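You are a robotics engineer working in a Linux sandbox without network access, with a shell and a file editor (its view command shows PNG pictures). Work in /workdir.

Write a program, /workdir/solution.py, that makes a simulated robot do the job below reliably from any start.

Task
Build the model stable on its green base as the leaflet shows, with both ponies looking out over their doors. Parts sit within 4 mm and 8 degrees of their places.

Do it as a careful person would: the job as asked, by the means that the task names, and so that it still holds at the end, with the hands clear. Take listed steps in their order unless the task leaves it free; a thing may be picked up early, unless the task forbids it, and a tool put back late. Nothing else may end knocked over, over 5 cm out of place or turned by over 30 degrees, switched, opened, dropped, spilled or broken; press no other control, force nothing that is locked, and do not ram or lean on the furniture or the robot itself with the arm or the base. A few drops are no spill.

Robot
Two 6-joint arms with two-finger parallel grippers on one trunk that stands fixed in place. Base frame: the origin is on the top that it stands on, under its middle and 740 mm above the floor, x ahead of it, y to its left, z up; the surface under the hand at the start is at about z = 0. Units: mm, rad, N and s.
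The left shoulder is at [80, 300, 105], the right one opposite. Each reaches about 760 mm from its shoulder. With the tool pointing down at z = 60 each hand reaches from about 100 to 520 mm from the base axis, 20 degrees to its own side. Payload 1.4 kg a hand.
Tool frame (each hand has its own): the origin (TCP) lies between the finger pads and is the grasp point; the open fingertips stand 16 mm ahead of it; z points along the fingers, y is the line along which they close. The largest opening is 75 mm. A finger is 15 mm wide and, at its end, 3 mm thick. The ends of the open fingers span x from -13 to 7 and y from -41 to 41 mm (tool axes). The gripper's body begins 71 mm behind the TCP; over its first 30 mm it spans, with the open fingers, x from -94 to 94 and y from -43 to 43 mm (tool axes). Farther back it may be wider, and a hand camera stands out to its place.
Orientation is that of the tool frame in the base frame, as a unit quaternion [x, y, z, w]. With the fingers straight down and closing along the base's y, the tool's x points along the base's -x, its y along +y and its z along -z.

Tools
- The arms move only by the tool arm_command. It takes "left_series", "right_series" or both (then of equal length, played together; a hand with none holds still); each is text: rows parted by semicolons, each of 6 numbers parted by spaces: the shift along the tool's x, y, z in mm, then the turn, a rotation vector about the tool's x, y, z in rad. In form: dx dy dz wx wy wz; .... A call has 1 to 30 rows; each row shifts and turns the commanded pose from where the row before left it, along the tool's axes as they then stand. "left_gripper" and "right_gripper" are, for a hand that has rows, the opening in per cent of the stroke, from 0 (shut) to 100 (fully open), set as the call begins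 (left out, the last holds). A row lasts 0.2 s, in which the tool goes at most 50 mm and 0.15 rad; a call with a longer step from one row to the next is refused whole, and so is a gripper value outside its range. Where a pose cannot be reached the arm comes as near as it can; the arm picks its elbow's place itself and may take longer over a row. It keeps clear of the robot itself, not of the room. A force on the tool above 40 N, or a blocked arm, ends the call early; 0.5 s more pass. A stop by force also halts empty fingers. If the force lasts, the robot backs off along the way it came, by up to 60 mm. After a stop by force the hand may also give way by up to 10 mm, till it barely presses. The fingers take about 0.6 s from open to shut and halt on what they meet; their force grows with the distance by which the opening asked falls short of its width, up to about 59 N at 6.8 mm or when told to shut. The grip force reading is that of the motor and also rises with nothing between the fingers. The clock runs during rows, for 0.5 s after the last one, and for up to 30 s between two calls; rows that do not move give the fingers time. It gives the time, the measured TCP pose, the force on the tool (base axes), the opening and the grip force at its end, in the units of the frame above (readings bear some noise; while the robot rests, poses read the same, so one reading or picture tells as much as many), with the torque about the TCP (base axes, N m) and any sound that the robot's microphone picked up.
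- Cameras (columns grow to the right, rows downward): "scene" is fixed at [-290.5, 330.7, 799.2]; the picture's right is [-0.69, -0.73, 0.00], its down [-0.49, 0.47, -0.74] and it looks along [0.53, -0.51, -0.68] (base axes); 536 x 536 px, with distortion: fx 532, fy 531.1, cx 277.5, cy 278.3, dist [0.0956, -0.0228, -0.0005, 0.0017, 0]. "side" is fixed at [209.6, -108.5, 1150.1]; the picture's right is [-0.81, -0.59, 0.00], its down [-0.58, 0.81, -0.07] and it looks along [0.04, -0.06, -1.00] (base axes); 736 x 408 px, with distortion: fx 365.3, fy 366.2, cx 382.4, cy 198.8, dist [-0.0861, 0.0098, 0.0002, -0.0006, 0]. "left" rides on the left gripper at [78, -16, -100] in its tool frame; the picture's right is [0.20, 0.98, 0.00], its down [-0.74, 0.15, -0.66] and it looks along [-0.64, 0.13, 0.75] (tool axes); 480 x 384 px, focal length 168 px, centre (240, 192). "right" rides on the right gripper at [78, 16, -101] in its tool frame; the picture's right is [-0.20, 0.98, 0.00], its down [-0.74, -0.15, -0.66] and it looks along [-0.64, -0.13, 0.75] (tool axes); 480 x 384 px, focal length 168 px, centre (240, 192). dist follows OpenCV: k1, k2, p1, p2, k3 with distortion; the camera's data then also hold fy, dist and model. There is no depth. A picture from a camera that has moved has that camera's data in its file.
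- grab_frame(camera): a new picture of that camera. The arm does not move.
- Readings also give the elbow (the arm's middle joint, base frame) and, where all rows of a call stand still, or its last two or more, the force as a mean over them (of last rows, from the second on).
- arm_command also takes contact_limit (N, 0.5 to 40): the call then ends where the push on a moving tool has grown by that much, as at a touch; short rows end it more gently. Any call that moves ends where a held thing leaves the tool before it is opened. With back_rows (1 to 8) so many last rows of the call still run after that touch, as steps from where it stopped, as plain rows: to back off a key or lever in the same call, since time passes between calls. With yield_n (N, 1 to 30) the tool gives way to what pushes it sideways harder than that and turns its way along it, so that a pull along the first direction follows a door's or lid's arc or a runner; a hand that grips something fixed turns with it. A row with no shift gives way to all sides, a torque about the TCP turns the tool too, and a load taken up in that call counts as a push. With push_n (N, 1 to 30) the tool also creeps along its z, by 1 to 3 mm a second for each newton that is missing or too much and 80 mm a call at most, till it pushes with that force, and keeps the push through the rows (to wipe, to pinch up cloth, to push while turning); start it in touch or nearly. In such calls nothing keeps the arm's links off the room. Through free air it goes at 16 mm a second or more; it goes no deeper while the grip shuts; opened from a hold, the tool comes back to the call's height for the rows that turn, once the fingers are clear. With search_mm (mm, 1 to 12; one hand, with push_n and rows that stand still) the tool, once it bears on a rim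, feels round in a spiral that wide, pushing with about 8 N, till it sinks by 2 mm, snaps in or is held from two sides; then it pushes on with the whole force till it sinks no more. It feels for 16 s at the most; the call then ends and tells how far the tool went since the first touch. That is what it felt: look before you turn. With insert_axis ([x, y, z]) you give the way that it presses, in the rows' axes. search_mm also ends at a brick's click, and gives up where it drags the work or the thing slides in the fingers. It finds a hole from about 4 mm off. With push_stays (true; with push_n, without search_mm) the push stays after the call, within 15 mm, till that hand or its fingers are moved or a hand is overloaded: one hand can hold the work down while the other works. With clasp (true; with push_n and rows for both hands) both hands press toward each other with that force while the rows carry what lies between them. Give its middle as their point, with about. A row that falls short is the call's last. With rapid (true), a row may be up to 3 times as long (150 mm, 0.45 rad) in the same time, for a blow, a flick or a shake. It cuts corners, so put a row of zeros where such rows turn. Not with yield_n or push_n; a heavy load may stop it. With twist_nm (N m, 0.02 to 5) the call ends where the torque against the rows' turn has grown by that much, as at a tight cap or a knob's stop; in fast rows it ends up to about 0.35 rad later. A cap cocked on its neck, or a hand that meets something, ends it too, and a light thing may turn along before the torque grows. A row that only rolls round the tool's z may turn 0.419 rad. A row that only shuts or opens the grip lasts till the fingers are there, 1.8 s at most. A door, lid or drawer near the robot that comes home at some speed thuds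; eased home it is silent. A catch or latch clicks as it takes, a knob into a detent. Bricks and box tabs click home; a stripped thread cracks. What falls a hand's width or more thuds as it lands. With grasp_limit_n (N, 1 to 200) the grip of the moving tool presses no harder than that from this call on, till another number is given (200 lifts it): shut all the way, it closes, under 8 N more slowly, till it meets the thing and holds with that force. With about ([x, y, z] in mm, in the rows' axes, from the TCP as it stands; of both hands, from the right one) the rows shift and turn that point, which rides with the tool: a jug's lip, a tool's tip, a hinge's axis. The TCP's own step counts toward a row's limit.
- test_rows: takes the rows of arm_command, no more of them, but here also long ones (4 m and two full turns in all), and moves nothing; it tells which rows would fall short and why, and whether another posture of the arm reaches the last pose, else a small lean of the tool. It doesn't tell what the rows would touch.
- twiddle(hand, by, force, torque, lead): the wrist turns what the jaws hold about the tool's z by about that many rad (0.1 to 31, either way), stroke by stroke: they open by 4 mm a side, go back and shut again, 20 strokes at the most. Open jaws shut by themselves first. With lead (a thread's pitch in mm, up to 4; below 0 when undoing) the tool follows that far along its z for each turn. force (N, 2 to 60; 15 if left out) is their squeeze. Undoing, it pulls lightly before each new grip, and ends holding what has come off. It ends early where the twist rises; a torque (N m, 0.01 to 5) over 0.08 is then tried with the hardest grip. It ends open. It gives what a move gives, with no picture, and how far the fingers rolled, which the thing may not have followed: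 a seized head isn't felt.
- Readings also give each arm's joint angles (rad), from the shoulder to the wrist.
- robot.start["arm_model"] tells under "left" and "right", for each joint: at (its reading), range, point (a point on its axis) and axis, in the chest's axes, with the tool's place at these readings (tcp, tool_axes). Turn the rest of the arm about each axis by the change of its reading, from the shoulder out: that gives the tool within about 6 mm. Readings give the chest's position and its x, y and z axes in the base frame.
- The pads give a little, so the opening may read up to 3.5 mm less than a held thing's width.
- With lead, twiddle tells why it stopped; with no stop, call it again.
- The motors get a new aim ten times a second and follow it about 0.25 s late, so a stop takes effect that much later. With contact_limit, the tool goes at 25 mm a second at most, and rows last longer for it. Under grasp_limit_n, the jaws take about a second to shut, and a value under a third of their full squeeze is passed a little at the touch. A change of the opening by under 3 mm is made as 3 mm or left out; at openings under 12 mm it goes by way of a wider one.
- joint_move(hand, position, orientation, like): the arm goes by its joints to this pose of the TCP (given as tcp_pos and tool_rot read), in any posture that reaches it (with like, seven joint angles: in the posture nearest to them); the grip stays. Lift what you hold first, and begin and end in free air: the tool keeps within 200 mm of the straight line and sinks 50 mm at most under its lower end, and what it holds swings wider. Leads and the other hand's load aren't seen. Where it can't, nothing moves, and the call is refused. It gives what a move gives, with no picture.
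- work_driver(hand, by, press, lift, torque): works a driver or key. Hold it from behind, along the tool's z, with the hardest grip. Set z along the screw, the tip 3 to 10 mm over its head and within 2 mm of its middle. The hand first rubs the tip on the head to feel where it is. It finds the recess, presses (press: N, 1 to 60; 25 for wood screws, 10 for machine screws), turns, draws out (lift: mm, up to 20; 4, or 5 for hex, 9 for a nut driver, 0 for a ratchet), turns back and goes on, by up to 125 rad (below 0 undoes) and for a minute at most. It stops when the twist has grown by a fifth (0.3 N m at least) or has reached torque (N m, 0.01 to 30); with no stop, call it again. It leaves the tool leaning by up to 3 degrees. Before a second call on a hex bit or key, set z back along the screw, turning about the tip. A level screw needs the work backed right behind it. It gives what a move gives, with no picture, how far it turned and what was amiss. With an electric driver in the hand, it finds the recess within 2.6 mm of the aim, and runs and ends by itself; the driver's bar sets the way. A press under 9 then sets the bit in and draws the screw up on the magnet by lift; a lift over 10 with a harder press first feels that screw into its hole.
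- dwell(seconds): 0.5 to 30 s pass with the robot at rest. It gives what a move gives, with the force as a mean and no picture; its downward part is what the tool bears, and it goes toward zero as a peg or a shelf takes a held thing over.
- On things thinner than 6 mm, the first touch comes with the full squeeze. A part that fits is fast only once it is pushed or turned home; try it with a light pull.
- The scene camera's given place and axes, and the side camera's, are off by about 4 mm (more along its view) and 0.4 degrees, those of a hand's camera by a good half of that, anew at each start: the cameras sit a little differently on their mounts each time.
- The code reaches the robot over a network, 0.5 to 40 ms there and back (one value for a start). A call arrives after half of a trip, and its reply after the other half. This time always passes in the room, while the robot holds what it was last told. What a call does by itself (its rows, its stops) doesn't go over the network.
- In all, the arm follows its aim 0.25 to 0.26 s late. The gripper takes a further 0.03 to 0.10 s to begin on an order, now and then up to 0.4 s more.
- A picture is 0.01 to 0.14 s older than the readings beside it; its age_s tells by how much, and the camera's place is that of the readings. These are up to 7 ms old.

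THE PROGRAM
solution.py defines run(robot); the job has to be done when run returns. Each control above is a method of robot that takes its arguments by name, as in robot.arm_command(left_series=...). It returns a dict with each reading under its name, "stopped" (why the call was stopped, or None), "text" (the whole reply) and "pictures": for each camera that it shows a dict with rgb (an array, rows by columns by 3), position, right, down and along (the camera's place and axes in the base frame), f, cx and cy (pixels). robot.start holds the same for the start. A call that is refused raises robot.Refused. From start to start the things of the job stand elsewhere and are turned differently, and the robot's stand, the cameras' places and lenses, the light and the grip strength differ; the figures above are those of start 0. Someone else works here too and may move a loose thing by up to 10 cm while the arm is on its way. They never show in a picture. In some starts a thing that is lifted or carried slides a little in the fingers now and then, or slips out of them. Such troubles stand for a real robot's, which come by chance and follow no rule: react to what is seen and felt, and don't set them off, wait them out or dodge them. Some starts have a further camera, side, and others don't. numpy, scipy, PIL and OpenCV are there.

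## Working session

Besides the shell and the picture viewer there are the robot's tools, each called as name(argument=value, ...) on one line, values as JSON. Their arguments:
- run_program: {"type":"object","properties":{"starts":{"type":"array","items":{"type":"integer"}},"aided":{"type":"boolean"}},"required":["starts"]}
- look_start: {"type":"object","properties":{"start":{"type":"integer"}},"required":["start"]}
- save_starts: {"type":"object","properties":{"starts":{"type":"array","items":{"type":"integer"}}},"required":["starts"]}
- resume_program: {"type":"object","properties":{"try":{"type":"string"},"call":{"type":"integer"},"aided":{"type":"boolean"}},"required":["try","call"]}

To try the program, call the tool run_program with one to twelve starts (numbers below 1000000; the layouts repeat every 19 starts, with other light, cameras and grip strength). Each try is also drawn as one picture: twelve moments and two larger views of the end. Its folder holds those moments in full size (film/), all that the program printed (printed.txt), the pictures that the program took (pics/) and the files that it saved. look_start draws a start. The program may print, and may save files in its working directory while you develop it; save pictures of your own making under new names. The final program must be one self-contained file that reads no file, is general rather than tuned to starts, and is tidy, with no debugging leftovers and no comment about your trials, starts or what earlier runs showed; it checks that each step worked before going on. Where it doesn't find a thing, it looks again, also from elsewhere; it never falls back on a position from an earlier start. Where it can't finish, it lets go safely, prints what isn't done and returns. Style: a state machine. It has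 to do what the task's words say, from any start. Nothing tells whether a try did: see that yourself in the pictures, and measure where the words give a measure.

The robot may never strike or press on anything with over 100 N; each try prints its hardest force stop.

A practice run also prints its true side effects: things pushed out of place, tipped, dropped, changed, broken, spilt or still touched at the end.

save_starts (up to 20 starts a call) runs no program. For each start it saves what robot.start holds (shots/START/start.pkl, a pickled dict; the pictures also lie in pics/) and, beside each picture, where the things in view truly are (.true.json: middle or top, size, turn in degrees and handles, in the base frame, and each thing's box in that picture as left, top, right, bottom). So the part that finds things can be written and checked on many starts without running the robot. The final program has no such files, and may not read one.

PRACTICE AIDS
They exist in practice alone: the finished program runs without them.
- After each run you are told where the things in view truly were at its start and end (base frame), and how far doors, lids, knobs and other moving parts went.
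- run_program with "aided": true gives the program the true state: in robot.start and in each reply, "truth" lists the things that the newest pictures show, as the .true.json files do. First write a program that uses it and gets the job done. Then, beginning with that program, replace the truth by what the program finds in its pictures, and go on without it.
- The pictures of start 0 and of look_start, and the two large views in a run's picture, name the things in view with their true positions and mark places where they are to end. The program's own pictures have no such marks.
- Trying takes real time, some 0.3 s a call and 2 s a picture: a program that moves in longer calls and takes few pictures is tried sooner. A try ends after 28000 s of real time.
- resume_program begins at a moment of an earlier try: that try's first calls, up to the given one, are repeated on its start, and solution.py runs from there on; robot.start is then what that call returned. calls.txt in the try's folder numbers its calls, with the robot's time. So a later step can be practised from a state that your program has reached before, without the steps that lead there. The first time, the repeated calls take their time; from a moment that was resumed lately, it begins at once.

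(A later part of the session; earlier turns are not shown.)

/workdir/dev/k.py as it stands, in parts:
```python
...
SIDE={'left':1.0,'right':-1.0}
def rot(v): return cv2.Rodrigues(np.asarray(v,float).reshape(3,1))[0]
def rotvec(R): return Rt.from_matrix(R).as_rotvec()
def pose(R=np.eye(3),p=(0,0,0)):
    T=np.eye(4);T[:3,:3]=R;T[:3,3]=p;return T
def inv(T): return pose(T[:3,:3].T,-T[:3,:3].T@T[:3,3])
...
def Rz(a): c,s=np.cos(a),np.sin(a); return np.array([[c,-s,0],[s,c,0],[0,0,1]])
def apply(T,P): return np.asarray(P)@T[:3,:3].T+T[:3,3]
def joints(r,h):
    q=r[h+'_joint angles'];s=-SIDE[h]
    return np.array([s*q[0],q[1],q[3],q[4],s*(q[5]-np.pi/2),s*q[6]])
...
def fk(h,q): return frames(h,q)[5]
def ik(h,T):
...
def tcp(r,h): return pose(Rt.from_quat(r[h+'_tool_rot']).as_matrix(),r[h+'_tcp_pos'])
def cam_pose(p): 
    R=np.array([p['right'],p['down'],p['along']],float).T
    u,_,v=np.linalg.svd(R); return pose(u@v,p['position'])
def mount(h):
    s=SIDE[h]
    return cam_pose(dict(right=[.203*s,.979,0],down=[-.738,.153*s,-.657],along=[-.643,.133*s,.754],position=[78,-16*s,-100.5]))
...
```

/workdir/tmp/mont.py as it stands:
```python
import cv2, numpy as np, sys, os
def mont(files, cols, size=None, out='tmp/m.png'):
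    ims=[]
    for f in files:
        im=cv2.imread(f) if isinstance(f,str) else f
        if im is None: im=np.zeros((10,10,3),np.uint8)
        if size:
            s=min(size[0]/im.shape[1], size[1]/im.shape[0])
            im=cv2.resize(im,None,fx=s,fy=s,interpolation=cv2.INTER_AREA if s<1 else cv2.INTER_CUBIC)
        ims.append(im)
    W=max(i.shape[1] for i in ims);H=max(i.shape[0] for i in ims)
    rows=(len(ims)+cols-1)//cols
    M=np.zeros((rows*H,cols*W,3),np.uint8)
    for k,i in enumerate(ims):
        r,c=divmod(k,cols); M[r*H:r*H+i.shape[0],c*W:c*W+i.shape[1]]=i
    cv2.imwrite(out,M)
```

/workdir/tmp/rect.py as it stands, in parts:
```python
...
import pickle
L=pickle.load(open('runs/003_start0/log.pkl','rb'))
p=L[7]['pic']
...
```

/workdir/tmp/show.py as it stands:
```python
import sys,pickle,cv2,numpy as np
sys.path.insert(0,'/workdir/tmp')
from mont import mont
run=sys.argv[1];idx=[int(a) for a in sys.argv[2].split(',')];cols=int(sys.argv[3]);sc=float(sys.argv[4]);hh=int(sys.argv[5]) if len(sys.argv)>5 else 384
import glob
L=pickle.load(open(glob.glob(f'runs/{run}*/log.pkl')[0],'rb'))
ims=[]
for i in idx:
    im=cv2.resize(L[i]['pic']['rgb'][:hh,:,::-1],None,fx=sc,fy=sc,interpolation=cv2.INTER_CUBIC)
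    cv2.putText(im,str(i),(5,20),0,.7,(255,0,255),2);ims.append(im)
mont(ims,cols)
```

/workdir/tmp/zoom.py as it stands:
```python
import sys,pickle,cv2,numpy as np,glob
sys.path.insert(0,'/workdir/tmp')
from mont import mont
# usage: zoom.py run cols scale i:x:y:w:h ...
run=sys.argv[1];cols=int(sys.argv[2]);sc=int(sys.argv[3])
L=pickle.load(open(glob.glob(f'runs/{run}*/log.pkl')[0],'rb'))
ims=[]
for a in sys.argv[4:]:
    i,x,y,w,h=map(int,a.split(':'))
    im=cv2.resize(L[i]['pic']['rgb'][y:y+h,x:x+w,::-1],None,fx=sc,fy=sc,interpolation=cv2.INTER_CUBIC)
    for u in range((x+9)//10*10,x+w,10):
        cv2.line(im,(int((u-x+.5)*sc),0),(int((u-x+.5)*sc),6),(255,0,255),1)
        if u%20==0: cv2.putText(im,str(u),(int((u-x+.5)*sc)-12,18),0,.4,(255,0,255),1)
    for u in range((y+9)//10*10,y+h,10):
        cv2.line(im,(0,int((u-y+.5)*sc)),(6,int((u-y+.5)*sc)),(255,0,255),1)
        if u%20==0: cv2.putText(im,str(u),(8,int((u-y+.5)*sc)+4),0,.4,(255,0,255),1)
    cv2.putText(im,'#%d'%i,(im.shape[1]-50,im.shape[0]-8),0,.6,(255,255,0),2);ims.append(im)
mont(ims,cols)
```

View /workdir/tmp/m.png

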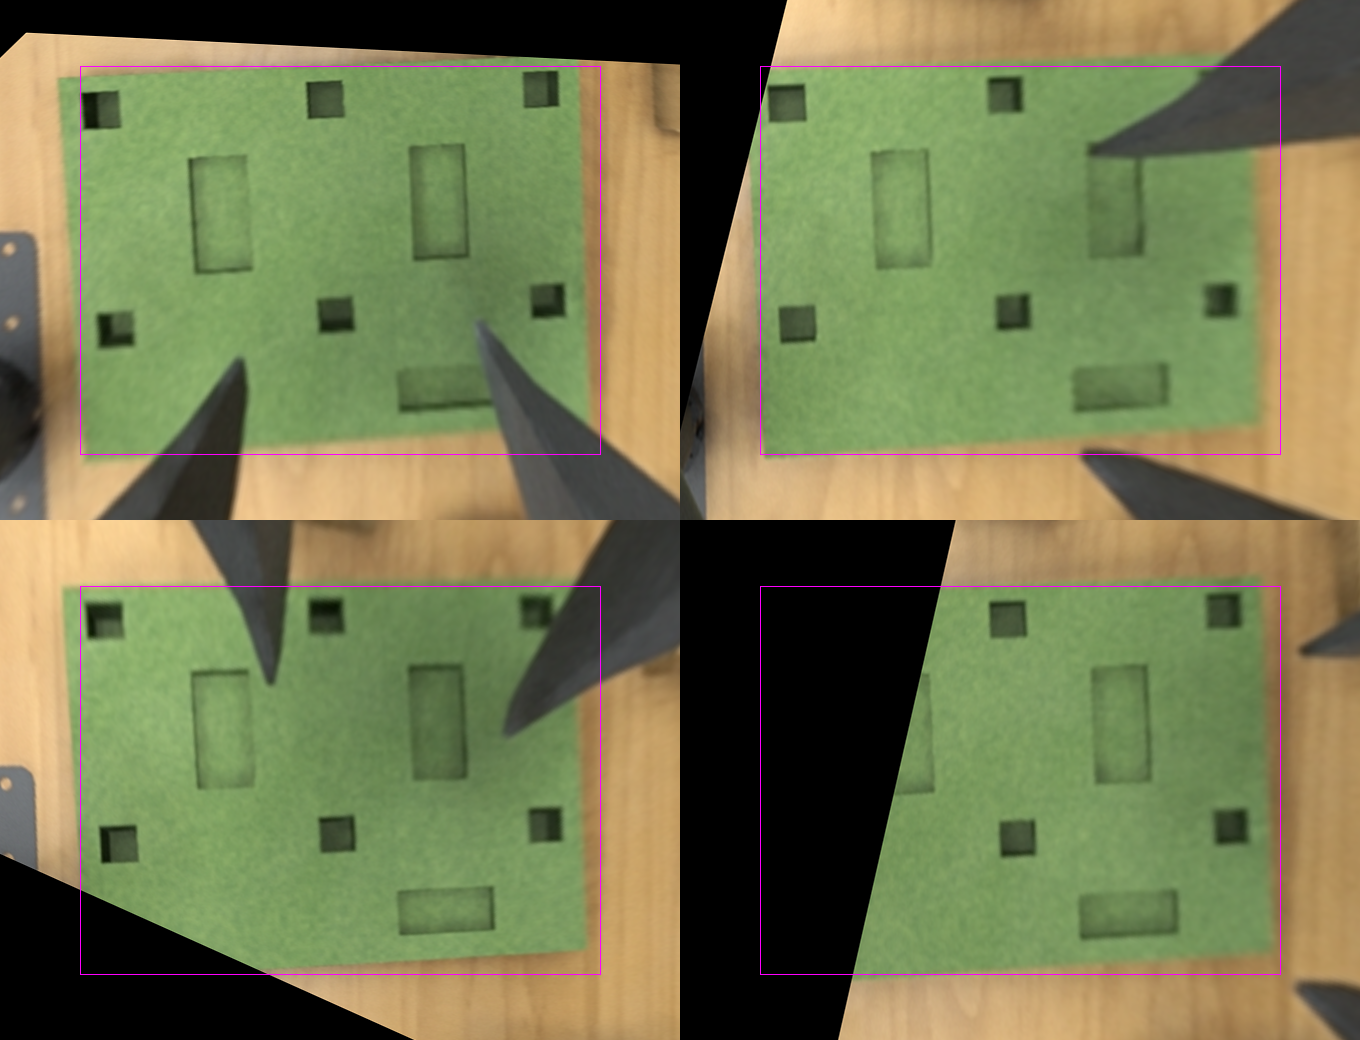

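```bash
cd /workdir; cat > dev/v0.py <<'E'
from k import *
# paint: typical colour
PAINT=dict(table=(215,165,105),grass=(115,155,85),grass_side=(70,105,50),socket=(45,60,35),white=(205,205,200),groove=(70,70,70),
 rack=(215,180,115),red=(150,45,50),tan=(200,155,85),green=(45,100,60),dark=(50,45,45),slate=(90,95,112),blue=(95,155,230),
 yellow=(205,175,65),grey=(90,90,95),hand=(60,60,65),gold=(170,125,30))
NAMES=list(PAINT);COL=np.array([PAINT[n] for n in NAMES],float);PI={n:i for i,n in enumerate(NAMES)}
class Shape:
    def __init__(s): s.F=[];s.paint=[]
    def face(s,o,u,v,paint): s.F.append(np.array([o,u,v],float));s.paint.append(PI[paint]);return s
    def box(s,c,size,paint,top=None):
        c=np.array(c,float);E=np.diag(np.array(size,float))
        for a in range(3):
            u,v,w=E[(a+1)%3],E[(a+2)%3],E[a]
            s.face(c+w/2-u/2-v/2,u,v,top if (a==2 and top) else paint);s.face(c-w/2-u/2-v/2,v,u,paint)
        return s
    def patch(s,c,sx,sy,paint):
        return s.face((c[0]-sx/2,c[1]-sy/2,c[2]+.02),(sx,0,0),(0,sy,0),paint)
    def done(s): s.F=np.array(s.F);s.paint=np.array(s.paint);return s
class View:
    def __init__(s,pic):
        s.rgb=pic['rgb'].astype('f4');s.f=pic['f'];s.c=np.array([pic['cx']-.5,pic['cy']-.5]);s.T=cam_pose(pic);s.h,s.w=s.rgb.shape[:2]
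    def px(s,P): return P[...,:2]/P[...,2:]*s.f+s.c
    def ray(s,uv): return np.concatenate([(uv-s.c)/s.f,np.ones(uv.shape[:-1]+(1,))],-1)
    def at(s,uv,img=None):
        m=uv.reshape(len(uv),-1,2).astype('f4')
        return cv2.remap(s.rgb if img is None else img,m,None,cv2.INTER_LINEAR,borderMode=cv2.BORDER_REPLICATE).reshape(uv.shape[:-1]+(-1,))
def cam_faces(items):
    F=[];own=[];paint=[];idx=[]
    for k,(sh,T) in enumerate(items):
        f=sh.F@T[:3,:3].T;f[:,0]+=T[:3,3]
        front=np.einsum('ij,ij->i',np.cross(f[:,1],f[:,2]),f[:,0])<-1e-6
        F.append(f[front]);own+= [k]*front.sum();paint.append(sh.paint[front]);idx.append(np.nonzero(front)[0])
    return np.concatenate(F),np.array(own),np.concatenate(paint),np.concatenate(idx)
def cast(F,rays):
    H=np.linalg.inv(F.transpose(0,2,1)).astype('f4');r=rays.astype('f4')
    w,a,b=(r@H[:,k].T for k in range(3))
    w[(a<0)|(b<0)|(a>w)|(b>w)]=0
    j=w.argmax(1);w=w[np.arange(len(j)),j]
    return np.where(w>0,j,-1),1/np.maximum(w,1e-9)
def samples(view,items,use,step=3.0):
    F,own,paint,idx=cam_faces(items)
    out=[]
    for j in np.nonzero(np.isin(own,use))[0]:
        o,u,v=F[j]
        for e,(a,d) in enumerate(((o,u),(o+u,v),(o+u+v,-u),(o+v,-v))):
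            t0,t1=0,1;z0,z1=a[2],a[2]+d[2]
            if max(z0,z1)<25: continue
            if z0<25: t0=(25-z0)/d[2]
            if z1<25: t1=(25-z0)/d[2]
            A,B=a+t0*d,a+t1*d;pa,pb=view.px(A),view.px(B);l=np.linalg.norm(pb-pa)
            if l<3.5: continue
            n=max(1,int((l-3)/step));k=(1.5+(l-3)*(np.arange(n)+.5)/n)/l
            t=k*A[2]/(k*A[2]+(1-k)*B[2]);t=t0+t*(t1-t0)
            tg=(pb-pa)/l
            out.append(np.column_stack([a+t[:,None]*d,np.tile([-tg[1],tg[0],j,e],(n,1)),t]))
    S=np.concatenate(out);uv=view.px(S[:,:3])
    S=S[(uv[:,0]>3)&(uv[:,0]<view.w-4)&(uv[:,1]>3)&(uv[:,1]<view.h-4)]
    uv=view.px(S[:,:3]);N=S[:,3:5];j=S[:,5].astype(int)
    ji,zi=cast(F,view.ray(uv-.4*N));jo,zo=cast(F,view.ray(uv+.4*N))
    ok=(ji==j)&(jo>=0)&(zo>S[:,2]*.97)&(paint[jo]!=paint[j])&(paint[jo]!=PI['hand'])
    for d in (-2.5,2.5):
        jj,_=cast(F,view.ray(uv+d*N));ok&=paint[jj]!=PI['hand']
    return dict(P=S[ok,:3],N=N[ok],uv=uv[ok],own=own[j[ok]],face=idx[j[ok]],edge=S[ok,6].astype(int),t=S[ok,7],a=paint[j[ok]],b=paint[jo[ok]])
def feat(c):
    c=c+8;t=c.sum(-1)
    return np.stack([(c[...,0]-c[...,2])/t*4,(2*c[...,1]-c[...,0]-c[...,2])/t*4,np.log(t)*.8],-1)
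def measure(view,S,R):
    s=np.arange(-R-2.5,R+2.51,.5);N=S['N'];Tg=N[:,::-1]*[1,-1]
    prof=sum(view.at(S['uv'][:,None]+s[None,:,None]*N[:,None]+k*Tg[:,None]) for k in(-1,0,1))/3
    f=feat(prof);d=feat(COL[S['b']])-feat(COL[S['a']]);m=np.linalg.norm(d,axis=1);d/=m[:,None]
    g=np.einsum('nsk,nk->ns',f[:,4:]-f[:,:-4],d)[:,3:-3]/m[:,None];ss=s[5:-5]
    k=(np.minimum(g,1.0)+.1*g-.3*(ss/R)**2).argmax(1);n=np.arange(len(k));q=g[n,k];k=k+5
    dc=prof[n,k+3]-prof[n,k-3]
    w=np.arange(-4,5);gr=np.einsum('nsk,nk->ns',prof[n[:,None],k[:,None]+w+1]-prof[n[:,None],k[:,None]+w-1],dc)
    gr=np.maximum(gr-.5*gr[:,2:-2].max(1,keepdims=True),0)+1e-9
    off=s[k]+(gr*w*.5).sum(1)/gr.sum(1)
    return off,q
def jac(view,P,N):
    # derivative of the normal offset by a shift of the camera-frame point
    z=P[:,2];g=np.column_stack([N[:,0],N[:,1],-(N[:,0]*P[:,0]+N[:,1]*P[:,1])/z])*(view.f/z)[:,None]
    return g
def twist(x): return pose(rot(x[3:]),x[:3])
TABLE=Shape().patch((300,0,-.02),4000,4000,'table').done()
def draw(view,S,off=None,w=None,sc=3):
    im=cv2.resize(view.rgb[...,::-1].astype('u1'),None,fx=sc,fy=sc,interpolation=cv2.INTER_CUBIC)
    for i,uv in enumerate(S['uv']):
        p=((uv+.5)*sc-.5);c=(255,0,255) if w is None or w[i]>.3 else (0,0,255)
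        cv2.circle(im,tuple(np.round(p).astype(int)),1,c,-1)
        if off is not None and (w is None or w[i]>.3):
            cv2.line(im,tuple(np.round(p).astype(int)),tuple(np.round(p+S['N'][i]*off[i]*sc).astype(int)),(255,255,0),1)
    return im
E
cat > tmp/cb.py <<'E'
import sys; sys.path.insert(0,'dev'); sys.path.insert(0,'tmp')
from v0 import *
from mont import mont
import pickle
np.set_printoptions(precision=2,suppress=True,linewidth=160)
L=pickle.load(open('runs/003_start0/log.pkl','rb'))
def base(p):
    s=Shape().box((0,0,8),(260,194,16),'grass_side','grass')
    for x in(-1,0,1):
        for y in(0,1): s.patch((x*p[0],p[1]-y*p[2],16),p[3],p[3],'socket')
    return s.done()
par=np.array([110,77,110,19.6])
TB=pose(Rz(np.radians(2)),(253,-212,0))
ids=[1,2,3,4,5,6,7,8,9,10,11,12,13,14,19]
V={i:View(L[i]['pic']) for i in ids}
hand=np.zeros((384,480),'u1')
st=np.median([L[i]['pic']['rgb'].max(2) for i in range(29)],axis=0);hand=cv2.dilate((st<105).astype('u1'),np.ones((7,7)))
def obs(i,T,R):
    v=V[i];S=samples(v,[(base(par),inv(T)@TB),(TABLE,inv(T))],[0],2)
    ok=(hand[S['uv'][:,1].astype(int),S['uv'][:,0].astype(int)]==0)&(S['a']!=PI['grass_side'])&(S['b']!=PI['grass_side'])
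    S={k:a[ok] for k,a in S.items()};off,q=measure(v,S,R);return S,off,q
Ts={}
for i in ids:
    T=V[i].T.copy()
    for R in (14,10,6,4,2,2,2):
        S,off,q=obs(i,T,R);g=jac(V[i],S['P'],S['N']);J=-np.hstack([g,np.cross(S['P'],g)])
        x=np.zeros(6)
        for it in range(5):
            w=(q>.25)/(1+((off-J@x)/(R/5))**2)
            x=np.linalg.solve(J.T@(w[:,None]*J)+np.diag([1e-2]*3+[1e2]*3),J.T@(w*off))
        T=T@twist(x)
    Ts[i]=T
for it in range(4):
    n=len(ids);H=np.eye(6*n+4)*1e-6;b=np.zeros(6*n+4);res=[]
    for k,i in enumerate(ids):
        S,off,q=obs(i,Ts[i],2);g=jac(V[i],S['P'],S['N']);J=np.zeros((len(off),6*n+4));J[:,6*k:6*k+6]=-np.hstack([g,np.cross(S['P'],g)])
        def pts(p):
            F=base(p).F[S['face']];o,u,v=F[:,0],F[:,1],F[:,2];e=S['edge'][:,None];t=S['t'][:,None]
            return np.where(e==0,o+t*u,np.where(e==1,o+u+t*v,np.where(e==2,o+u+v-t*u,o+v-t*v)))
        Rc=(inv(Ts[i])@TB)[:3,:3]
        for m in range(4): J[:,6*n+m]=np.einsum('ij,ij->i',g,(pts(par+np.eye(4)[m])-pts(par))@Rc.T)
        w=(q>.25)/(1+(off/.4)**2);H+=J.T@(w[:,None]*J);b+=J.T@(w*off);res.append(off[q>.25])
        if it==3: print(i,len(off),np.median(abs(off)).round(2),[np.median(off[S['a']==PI[a]]).round(2) for a in('grass','socket')])
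    x=np.linalg.solve(H,b);par=par+x[-4:]
    for k,i in enumerate(ids): Ts[i]=Ts[i]@twist(x[6*k:6*k+6])
    print(par,np.median(abs(np.concatenate(res))))
for i in ids:
    A=tcp(L[i]['r'],'right');B=Ts[i]@inv(V[i].T)@A
    print(i,joints(L[i]['r'],'right'),B[:3,3]-A[:3,3],np.degrees(rotvec(B[:3,:3]@A[:3,:3].T)),np.degrees(ik('right',B)-ik('right',A)))
mont([draw(V[i],*obs(i,Ts[i],2)[:2],sc=2)[:480] for i in (7,10,14,6)],2)
E
python3 tmp/cb.py
```

```text
[109.97  79.87 110.32  18.39] 0.1418968037158177
[109.99  79.99 110.15  18.3 ] 0.11846395331943799
[110.    80.03 110.11  18.28] 0.10122268140071504
1 211 0.09 [np.float64(0.0), np.float64(-0.14)]
2 297 0.1 [np.float64(-0.01), np.float64(-0.07)]
3 329 0.11 [np.float64(-0.0), np.float64(-0.05)]
4 347 0.1 [np.float64(0.01), np.float64(-0.04)]
5 333 0.11 [np.float64(0.0), np.float64(-0.07)]
6 428 0.11 [np.float64(-0.0), np.float64(-0.15)]
7 568 0.12 [np.float64(0.0), np.float64(-0.06)]
8 379 0.09 [np.float64(-0.02), np.float64(-0.06)]
9 383 0.09 [np.float64(-0.01), np.float64(-0.06)]
10 414 0.11 [np.float64(-0.01), np.float64(0.07)]
11 341 0.09 [np.float64(-0.0), np.float64(-0.01)]
12 350 0.09 [np.float64(-0.01), np.float64(-0.07)]
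13 466 0.1 [np.float64(-0.0), np.float64(0.06)]
14 383 0.11 [np.float64(-0.02), np.float64(-0.01)]
19 262 0.07 [np.float64(0.01), np.float64(-0.03)]
[110.    80.03 110.11  18.28] 0.10008383196117178
1 [0.31 0.02 1.5  1.36 0.03 0.13] [-4.31 -1.55  4.38] [-0.2  -1.55 -3.34] [ 0.42 -2.    1.08 -0.34  1.66  3.45]
2 [0.31 0.1  1.55 1.47 0.01 0.29] [-3.02  0.51  3.83] [-1.28 -2.02 -2.8 ] [ 1.   -1.89  0.91 -0.43  2.    3.73]
3 [0.28 0.19 1.55 1.4  0.01 0.28] [-3.25  0.77  3.62] [-1.49 -1.91 -2.87] [ 0.98 -1.96  1.22 -0.56  2.03  3.82]
4 [0.28 0.19 1.7  1.24 0.01 0.28] [-3.35  0.68  3.69] [-1.46 -1.96 -2.82] [ 0.98 -2.15  1.43 -0.64  2.05  3.75]
5 [ 0.34 -0.04  1.97  1.22  0.01  0.33] [-1.79 -0.92  3.73] [-1.42 -2.2  -3.  ] [ 0.83 -2.12  0.79 -0.15  2.1   3.83]
6 [ 0.56 -0.09  2.01  1.22  0.   -0.82] [-1.55 -3.11  4.43] [-0.91 -2.57 -3.19] [ 0.66 -1.84  0.74 -0.49  2.19  3.82]
7 [ 0.22 -0.22  2.12  1.23  0.01  1.6 ] [1.07 1.37 3.3 ] [-1.57 -1.94 -2.69] [ 1.94 -1.61  0.21 -0.    2.08  4.59]
8 [-0.   -0.22  2.28  1.09  0.01  1.4 ] [0.45 0.14 3.27] [-1.68 -1.56 -2.78] [ 1.37 -2.11  0.52  0.15  1.74  4.13]
9 [ 0.16 -0.05  2.2   1.    0.    0.17] [-3.16 -1.29  3.29] [-1.67 -1.87 -3.14] [ 0.62 -2.63  1.3  -0.17  1.96  3.76]
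10 [0.24 0.12 2.02 1.   0.   0.24] [-2.76 -0.96  3.45] [-1.45 -1.89 -3.01] [ 0.6  -2.35  1.46 -0.53  1.89  3.6 ]
11 [0.12 0.36 1.73 1.04 0.   0.12] [-2.9   0.71  3.49] [-1.42 -1.81 -2.81] [ 0.64 -2.3   2.04 -1.29  1.73  3.4 ]
12 [0.27 0.4  1.67 1.06 0.   0.27] [-2.6  -0.35  3.12] [-1.46 -1.92 -3.07] [ 0.63 -2.18  2.02 -1.23  2.02  3.64]
13 [ 0.45 -0.1   2.25  1.01 -0.    0.45] [-2.09 -0.02  2.66] [-1.4  -2.25 -2.97] [ 1.38 -2.27  0.93  0.03  2.25  4.35]
14 [ 0.38 -0.19  1.91  1.43 -0.    0.39] [-2.22  1.01  2.96] [-1.16 -2.17 -2.77] [ 1.43 -1.83  0.4  -0.07  1.93  4.19]
19 [ 0.41  0.4   1.37  1.23 -0.06 -0.45] [-3.84 -1.63  3.93] [-0.88 -1.51 -2.96] [ 0.55 -1.91  1.81 -1.07  1.97  3.24]
```

View /workdir/tmp/m.png

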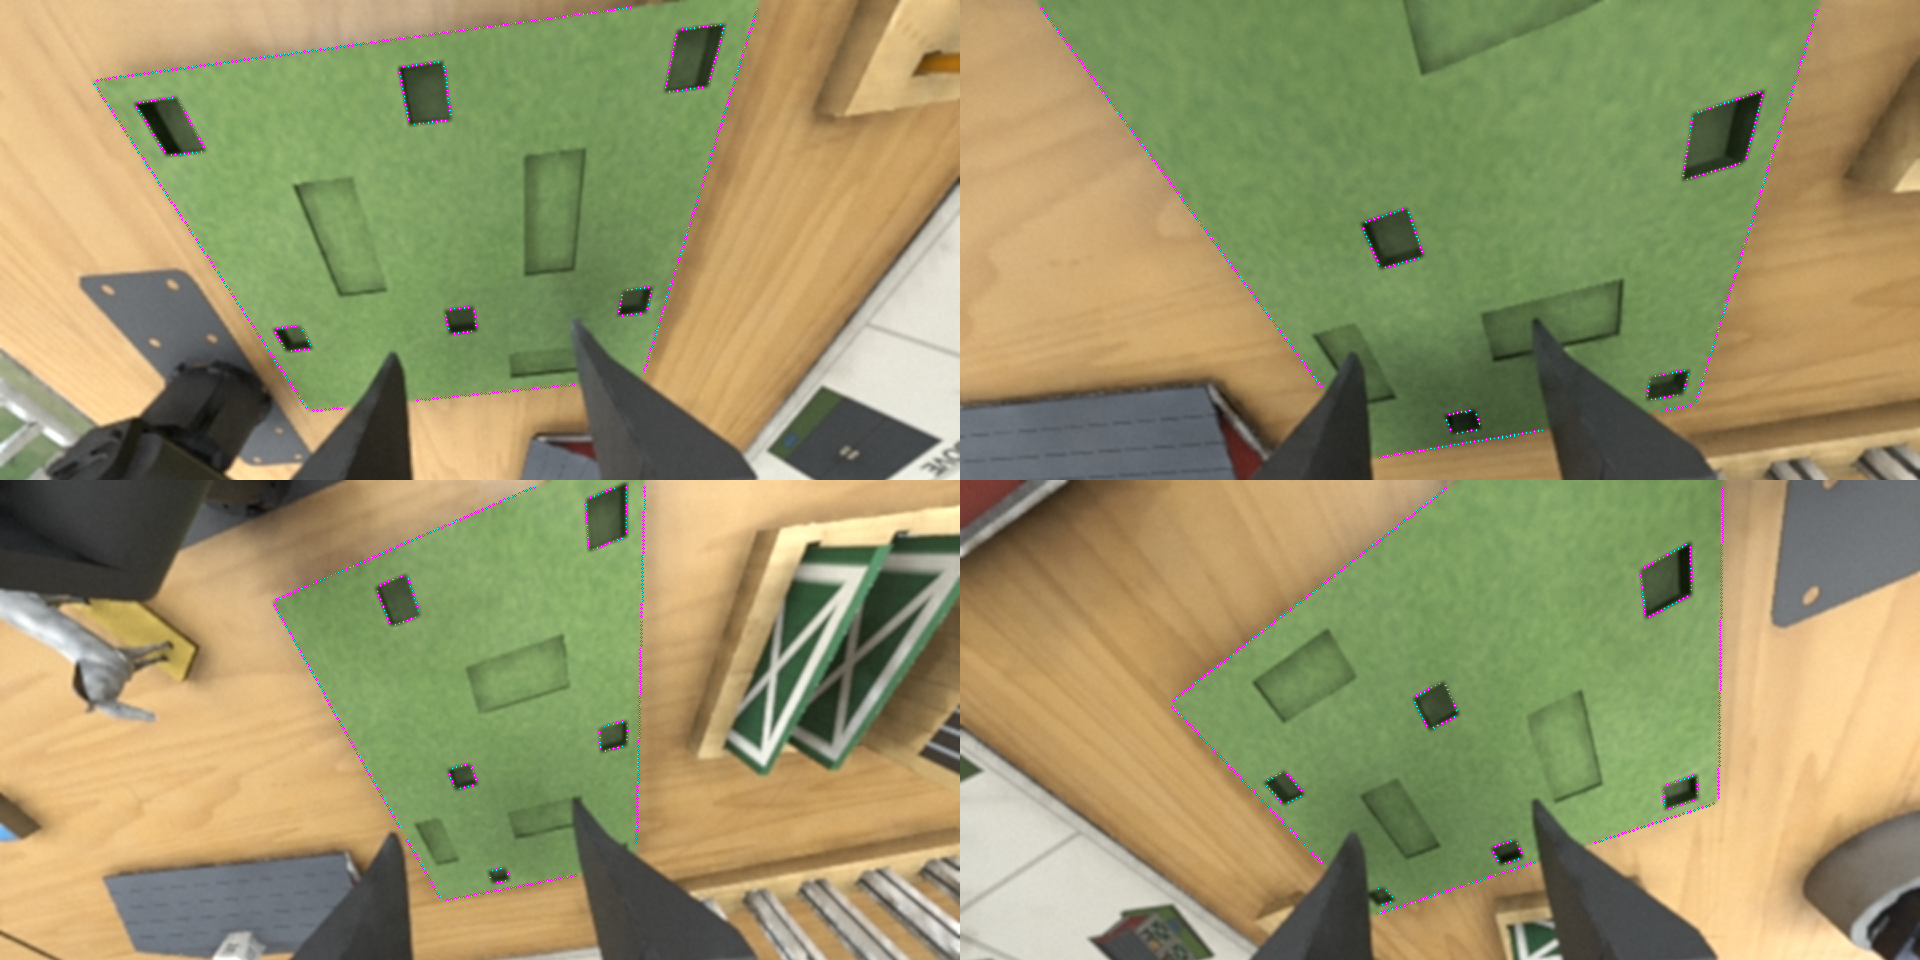

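```bash
cd /workdir; sed -i 's|    dc=prof\[n,k+3\]-prof\[n,k-3\]|    prof=(prof/255)**GAMMA;dc=prof[n,k+3]-prof[n,k-3]|' dev/v0.py; sed -i 's|^NAMES=|GAMMA=2.2\nNAMES=|' dev/v0.py; python3 tmp/cb.py | head -19; python3 - <<'E'
import sys; sys.path.insert(0,'dev'); sys.path.insert(0,'tmp')
from k import *
from mont import mont
import pickle
ims=[]
for s in (0,1,3,4,6,7,9,10,11,12):
    d=pickle.load(open(f'shots/{s}/start.pkl','rb'))
    p=d['pictures']['left'];T=inv(cam_pose(p))@tcp(d,'left')
    im=cv2.resize(p['rgb'][140:220,160:320,::-1],None,fx=5,fy=5,interpolation=cv2.INTER_CUBIC)
    for y in(-39,39):
        P=apply(T,[0,y,16]);u=P[:2]/P[2]*p['f']+[240,192]-[160,140]
        cv2.circle(im,tuple((u*5).astype(int)),3,(255,0,255),-1)
        P=apply(inv(mount('left')),[0,y,16]);u=P[:2]/P[2]*p['f']+[240,192]-[160,140]
        cv2.circle(im,tuple((u*5).astype(int)),3,(255,255,0),-1)
    ims.append(im[50:250])
mont(ims,2)
E
```

```text
[109.99  79.85 110.3   18.86] 0.1386801255320455
[110.    80.   110.08  18.81] 0.11334227750221681
[109.99  80.03 110.06  18.81] 0.08516678324199534
1 214 0.08 [np.float64(-0.01), np.float64(-0.02)]
2 300 0.06 [np.float64(-0.01), np.float64(-0.0)]
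3 332 0.08 [np.float64(-0.0), np.float64(0.02)]
4 353 0.08 [np.float64(-0.0), np.float64(0.01)]
5 336 0.1 [np.float64(0.0), np.float64(0.0)]
6 434 0.1 [np.float64(-0.0), np.float64(-0.04)]
7 574 0.1 [np.float64(0.02), np.float64(-0.01)]
8 382 0.08 [np.float64(-0.01), np.float64(0.01)]
9 390 0.08 [np.float64(-0.01), np.float64(-0.02)]
10 420 0.09 [np.float64(-0.01), np.float64(0.04)]
11 346 0.08 [np.float64(-0.02), np.float64(-0.04)]
12 355 0.08 [np.float64(-0.01), np.float64(-0.03)]
13 470 0.09 [np.float64(-0.0), np.float64(-0.03)]
14 387 0.09 [np.float64(0.01), np.float64(0.01)]
19 265 0.08 [np.float64(-0.02), np.float64(0.05)]
[109.99  80.03 110.06  18.81] 0.08471830480553164
```

View /workdir/tmp/m.png

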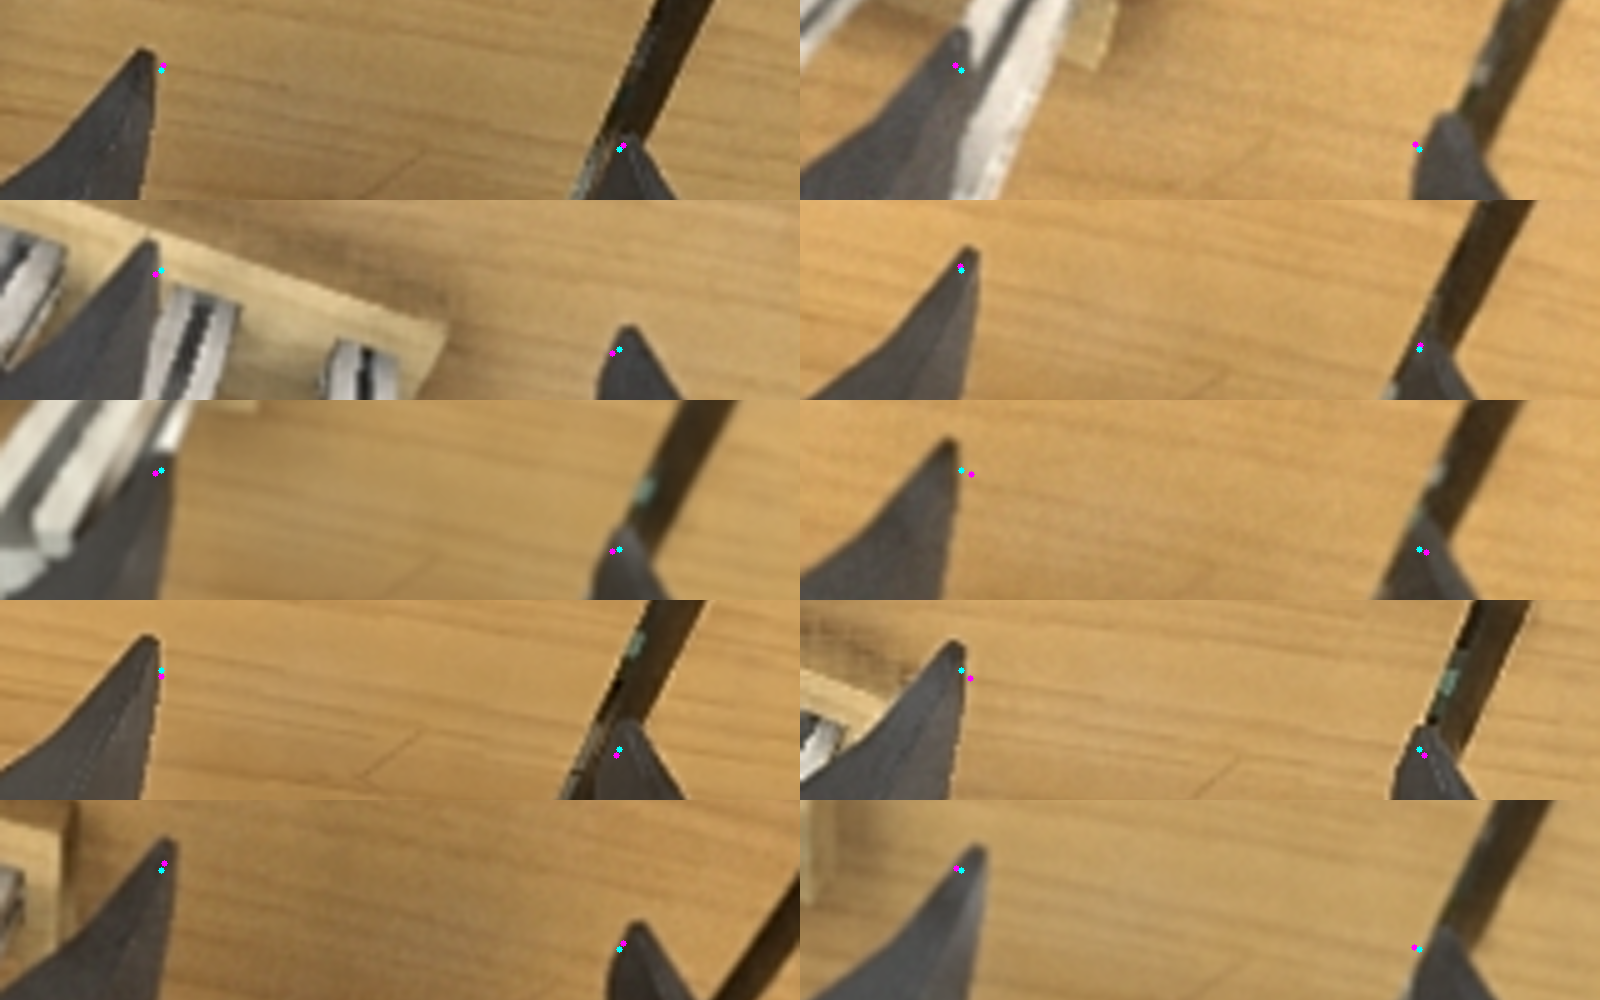

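```bash
cd /workdir
cat > dev/ba.py <<'E'
from v0 import *
import pickle,glob
np.set_printoptions(precision=2,suppress=True,linewidth=170)
class BA:
    def __init__(s,run,ids,par,build,sig=None):
        s.L=pickle.load(open(glob.glob(f'/workdir/runs/{run}*/log.pkl')[0],'rb'));s.ids=list(ids);s.par=dict(par);s.build=build
        s.V={i:View(e['pic']) for i,e in enumerate(s.L)};s.arm={h:np.zeros(15) for h in SIDE};s.loc={i:np.zeros(6) for i in range(len(s.L))}
        s.hand={};s.sig=sig or {}
        for h in SIDE:
            ims=[e['pic']['rgb'].max(2) for e in s.L if e['cam']==h and e['r'][h+'_opening']>74]
            if ims:
                st=np.percentile(ims,70,axis=0);s.hand[h]=cv2.dilate((st<110).astype('u1'),np.ones((7,7)))
    def cam(s,i,a=None,l=None):
        e=s.L[i];h=e['h'];a=s.arm[h] if a is None else a;l=s.loc[i] if l is None else l
        A=tcp(e['r'],h);q=ik(h,A);M=inv(A)@s.V[i].T
        return pose(p=a[12:15])@fk(h,q+a[:6])@twist(a[6:12])@twist(l)@M
    def obs(s,i,R,items=None,use=None):
        items=items or s.build(s.par);T=inv(s.cam(i));v=s.V[i]
        S=samples(v,[(sh,T@B) for sh,B in items]+[(TABLE,T)],list(range(len(items))) if use is None else use,2)
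        ok=(s.hand[s.L[i]['h']][S['uv'][:,1].astype(int),S['uv'][:,0].astype(int)]==0)&(np.linalg.norm(feat(COL[S['a']])-feat(COL[S['b']]),axis=1)>.35)&(S['P'][:,2]<420)
        S={k:a[ok] for k,a in S.items()};off,q=measure(v,S,R);return S,off,q
    def step(s,R,free=(),use=None,report=False):
        free=list(free);n=len(s.ids);m=30+6*n+len(free);items=s.build(s.par)
        def allF(items): return [np.concatenate([apply(B,sh.F[:,0])[:,None],sh.F[:,1:]@B[:3,:3].T],1) for sh,B in items]
        F0=allF(items);start=np.cumsum([0]+[len(f) for f in F0]);F0=np.concatenate(F0)
        dF=[(np.concatenate(allF(s.build({**s.par,k:s.par[k]+.01})))-F0)*100 for k in free]
        Js=[];offs=[];qs=[]
        for k,i in enumerate(s.ids):
            S,off,q=s.obs(i,R,items,use);g=jac(s.V[i],S['P'],S['N']);Jc=-np.hstack([g,np.cross(S['P'],g)]);J=np.zeros((len(off),m))
            h=s.L[i]['h'];T=s.cam(i);o=0 if h=='left' else 15
            def d(T2): D=inv(T)@T2;return np.r_[D[:3,3],rotvec(D[:3,:3])]*1e4
            J[:,o:o+15]=Jc@np.array([d(s.cam(i,a=s.arm[h]+1e-4*np.eye(15)[j])) for j in range(15)]).T
            J[:,30+6*k:36+6*k]=Jc@np.array([d(s.cam(i,l=s.loc[i]+1e-4*np.eye(6)[j])) for j in range(6)]).T
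            e=S['edge'][:,None];t=S['t'][:,None];gw=g@T[:3,:3].T
            for j,D in enumerate(dF):
                F=D[start[S['own']]+S['face']];o_,u,v=F[:,0],F[:,1],F[:,2]
                J[:,30+6*n+j]=(gw*np.where(e==0,o_+t*u,np.where(e==1,o_+u+t*v,np.where(e==2,o_+u+v-t*u,o_+v-t*v)))).sum(1)
            Js.append(J);offs.append(off);qs.append(q)
        J=np.vstack(Js);off=np.concatenate(offs);q=np.concatenate(qs)
        sa=[.03]*6+[3]*3+[.03]*3+[2]*3
        sg=np.array(sa*2+([1]*3+[.005]*3)*n+[s.sig.get(k,3) for k in free]);x0=np.concatenate([s.arm['left'],s.arm['right']]+[s.loc[i] for i in s.ids]+[np.zeros(len(free))])
        x=np.zeros(m)
        for it in range(5):
            w=(q>.25)/(1+((off-J@x)/(max(R/6,.35)*(2 if it==0 else 1)))**2)**1.5/(R/2)**2
            x=np.linalg.solve(J.T@(w[:,None]*J)+np.diag(sg**-2.),J.T@(w*off)-x0/sg**2)
        s.arm['left']+=x[:15];s.arm['right']+=x[15:30]
        for k,i in enumerate(s.ids): s.loc[i]+=x[30+6*k:36+6*k]
        for j,k in enumerate(free): s.par[k]+=x[30+6*n+j]
        if report:
            print('res',np.median(abs(off[q>.25])).round(3),'inl',np.mean((abs(off)<.6)&(q>.25)).round(2),{k:round(float(s.par[k]),2) for k in free})
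    def show(s,i,sc=2,crop=None,use=None):
        S,off,q=s.obs(i,2,use=use);im=draw(s.V[i],S,off,(q>.25)*1.,sc)
        x,y,w,h=crop or (0,0,480,260);im=im[y*sc:(y+h)*sc,x*sc:(x+w)*sc].copy();cv2.putText(im,str(i),(5,20),0,.7,(255,255,0),2);return im
    def rect(s,i,B,half,sc=3,grid=10):
        X,Y=np.meshgrid(np.arange(-half[0],half[0],1/sc),-np.arange(-half[1],half[1],1/sc))
        P=apply(inv(s.cam(i))@B,np.stack([X,Y,0*X],-1));P[...,2]=np.maximum(P[...,2],1);uv=s.V[i].px(P).astype('f4')
        im=cv2.remap(s.L[i]['pic']['rgb'][...,::-1].copy(),uv,None,cv2.INTER_CUBIC)
        for x in range(-half[0]//grid*grid,half[0],grid):
            for y in range(-half[1]//grid*grid,half[1],grid):
                cv2.circle(im,(int((x+half[0])*sc),int((half[1]-y)*sc)),2 if x%(5*grid)==0 and y%(5*grid)==0 else 1,(0,0,255) if x==0 or y==0 else (255,0,255),-1)
        cv2.putText(im,str(i),(5,20),0,.7,(255,255,0),2);return im
def base():
    s=Shape().box((0,0,8),(260,194,16),'grass_side','grass')
    for x in(-110,0,110):
        for y in(80,-30): s.patch((x,y,16),18.8,18.8,'socket')
    return s.done()
def post(pil=5.5,core=7,H=117):
    s=Shape().box((0,0,H/2),(core,core,H),'groove','white')
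    for x in(-1,1):
        for y in(-1,1): s.box((x*(9-pil/2),y*(9-pil/2),H/2),(pil,pil,H),'white')
    return s.done()
def panel(paint,H): return Shape().box((0,0,H/2),(101,5,H),paint).done()
def flat(x,y,yaw,z=0): return pose(Rz(np.radians(yaw)),(x,y,z))
E
cat > tmp/c2.py <<'E'
import sys; sys.path.insert(0,'dev'); sys.path.insert(0,'tmp')
from ba import *
from mont import mont
par=dict(px=447,py=28,pa=-86.7,pp=48,wx=244,wy=66.3,wa=-9.4,wp=39,pil=5.5,core=7)
def build(p):
    P=flat(p['px'],p['py'],p['pa']);W=flat(p['wx'],p['wy'],p['wa'])
    it=[(base(),flat(253,-212,2))]
    it+=[(post(p['pil'],p['core']),P@pose(p=((k-2.5)*p['pp'],0,5))) for k in range(6)]
    it+=[(panel(c,H),W@pose(p=(0,(3-k)*p['wp'],5))) for k,(c,H) in enumerate([('red',100)]*4+[('tan',100)]+[('green',56)]*2)]
    return it
b=BA('003',[1,2,3,4,5,6,7,8,9,10,11,12,13,14,19],par,build)
for R in (14,10,6,3): b.step(R,use=[0],report=True)
b.ids+=[30,31,32,33,34,35]
for R in (14,14,10,6,4): b.step(R,use=[0,7,8,9,10],report=True)
b.ids+=[0,18,20,36,37,38,39]
for R in (6,4,3,2,2,2): b.step(R,par,report=True)
print(b.arm['left'][:6]*57.3,b.arm['left'][6:9],b.arm['left'][9:12]*57.3,b.arm['left'][12:])
print(b.arm['right'][:6]*57.3,b.arm['right'][6:9],b.arm['right'][9:12]*57.3,b.arm['right'][12:])
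l=np.array([b.loc[i] for i in b.ids]);print(l.std(0)*[1,1,1,57,57,57])
pickle.dump((b.arm,b.loc,b.par),open('tmp/c2.pkl','wb'))
mont([b.show(i) for i in (1,32,33,34,37,39)],2)
E
time python3 tmp/c2.py
```

```text
res 2.782 inl 0.12 {}
res 0.229 inl 0.92 {}
res 0.131 inl 0.99 {}
res 0.105 inl 1.0 {}
res 0.162 inl 0.64 {}
res 0.279 inl 0.66 {}
res 0.243 inl 0.76 {}
res 0.186 inl 0.84 {}
res 0.13 inl 0.92 {}
res 0.479 inl 0.46 {'px': 447.05, 'py': 28.32, 'pa': -86.94, 'pp': 48.16, 'wx': 243.61, 'wy': 67.2, 'wa': -9.31, 'wp': 39.24, 'pil': 4.94, 'core': 9.67}
res 0.269 inl 0.58 {'px': 447.33, 'py': 27.87, 'pa': -86.81, 'pp': 48.06, 'wx': 243.66, 'wy': 66.84, 'wa': -9.34, 'wp': 39.12, 'pil': 6.02, 'core': 12.71}
res 0.134 inl 0.77 {'px': 447.26, 'py': 27.81, 'pa': -86.84, 'pp': 48.09, 'wx': 243.63, 'wy': 66.78, 'wa': -9.36, 'wp': 39.12, 'pil': 6.19, 'core': 10.95}
res 0.116 inl 0.77 {'px': 447.22, 'py': 27.75, 'pa': -86.85, 'pp': 48.07, 'wx': 243.63, 'wy': 66.71, 'wa': -9.37, 'wp': 39.1, 'pil': 6.18, 'core': 10.16}
res 0.114 inl 0.76 {'px': 447.22, 'py': 27.76, 'pa': -86.85, 'pp': 48.07, 'wx': 243.63, 'wy': 66.73, 'wa': -9.37, 'wp': 39.11, 'pil': 6.16, 'core': 9.97}
res 0.113 inl 0.76 {'px': 447.22, 'py': 27.77, 'pa': -86.85, 'pp': 48.08, 'wx': 243.63, 'wy': 66.74, 'wa': -9.37, 'wp': 39.11, 'pil': 6.16, 'core': 9.91}
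[-0.2  -0.12  0.84  0.54 -0.5   0.24] [-0.28  1.89  0.99] [-0.16  0.33 -0.24] [ 2.86  0.22 -0.86]
[ 0.7  -0.4   0.15 -1.18  2.04  1.81] [ 3.38  0.3  -4.24] [0.02 0.09 1.74] [-4.22 -0.08 -0.98]
[0.52 0.78 0.55 0.15 0.16 0.17]
real	0m8.639s
user	0m15.320s
sys	0m0.565s
```

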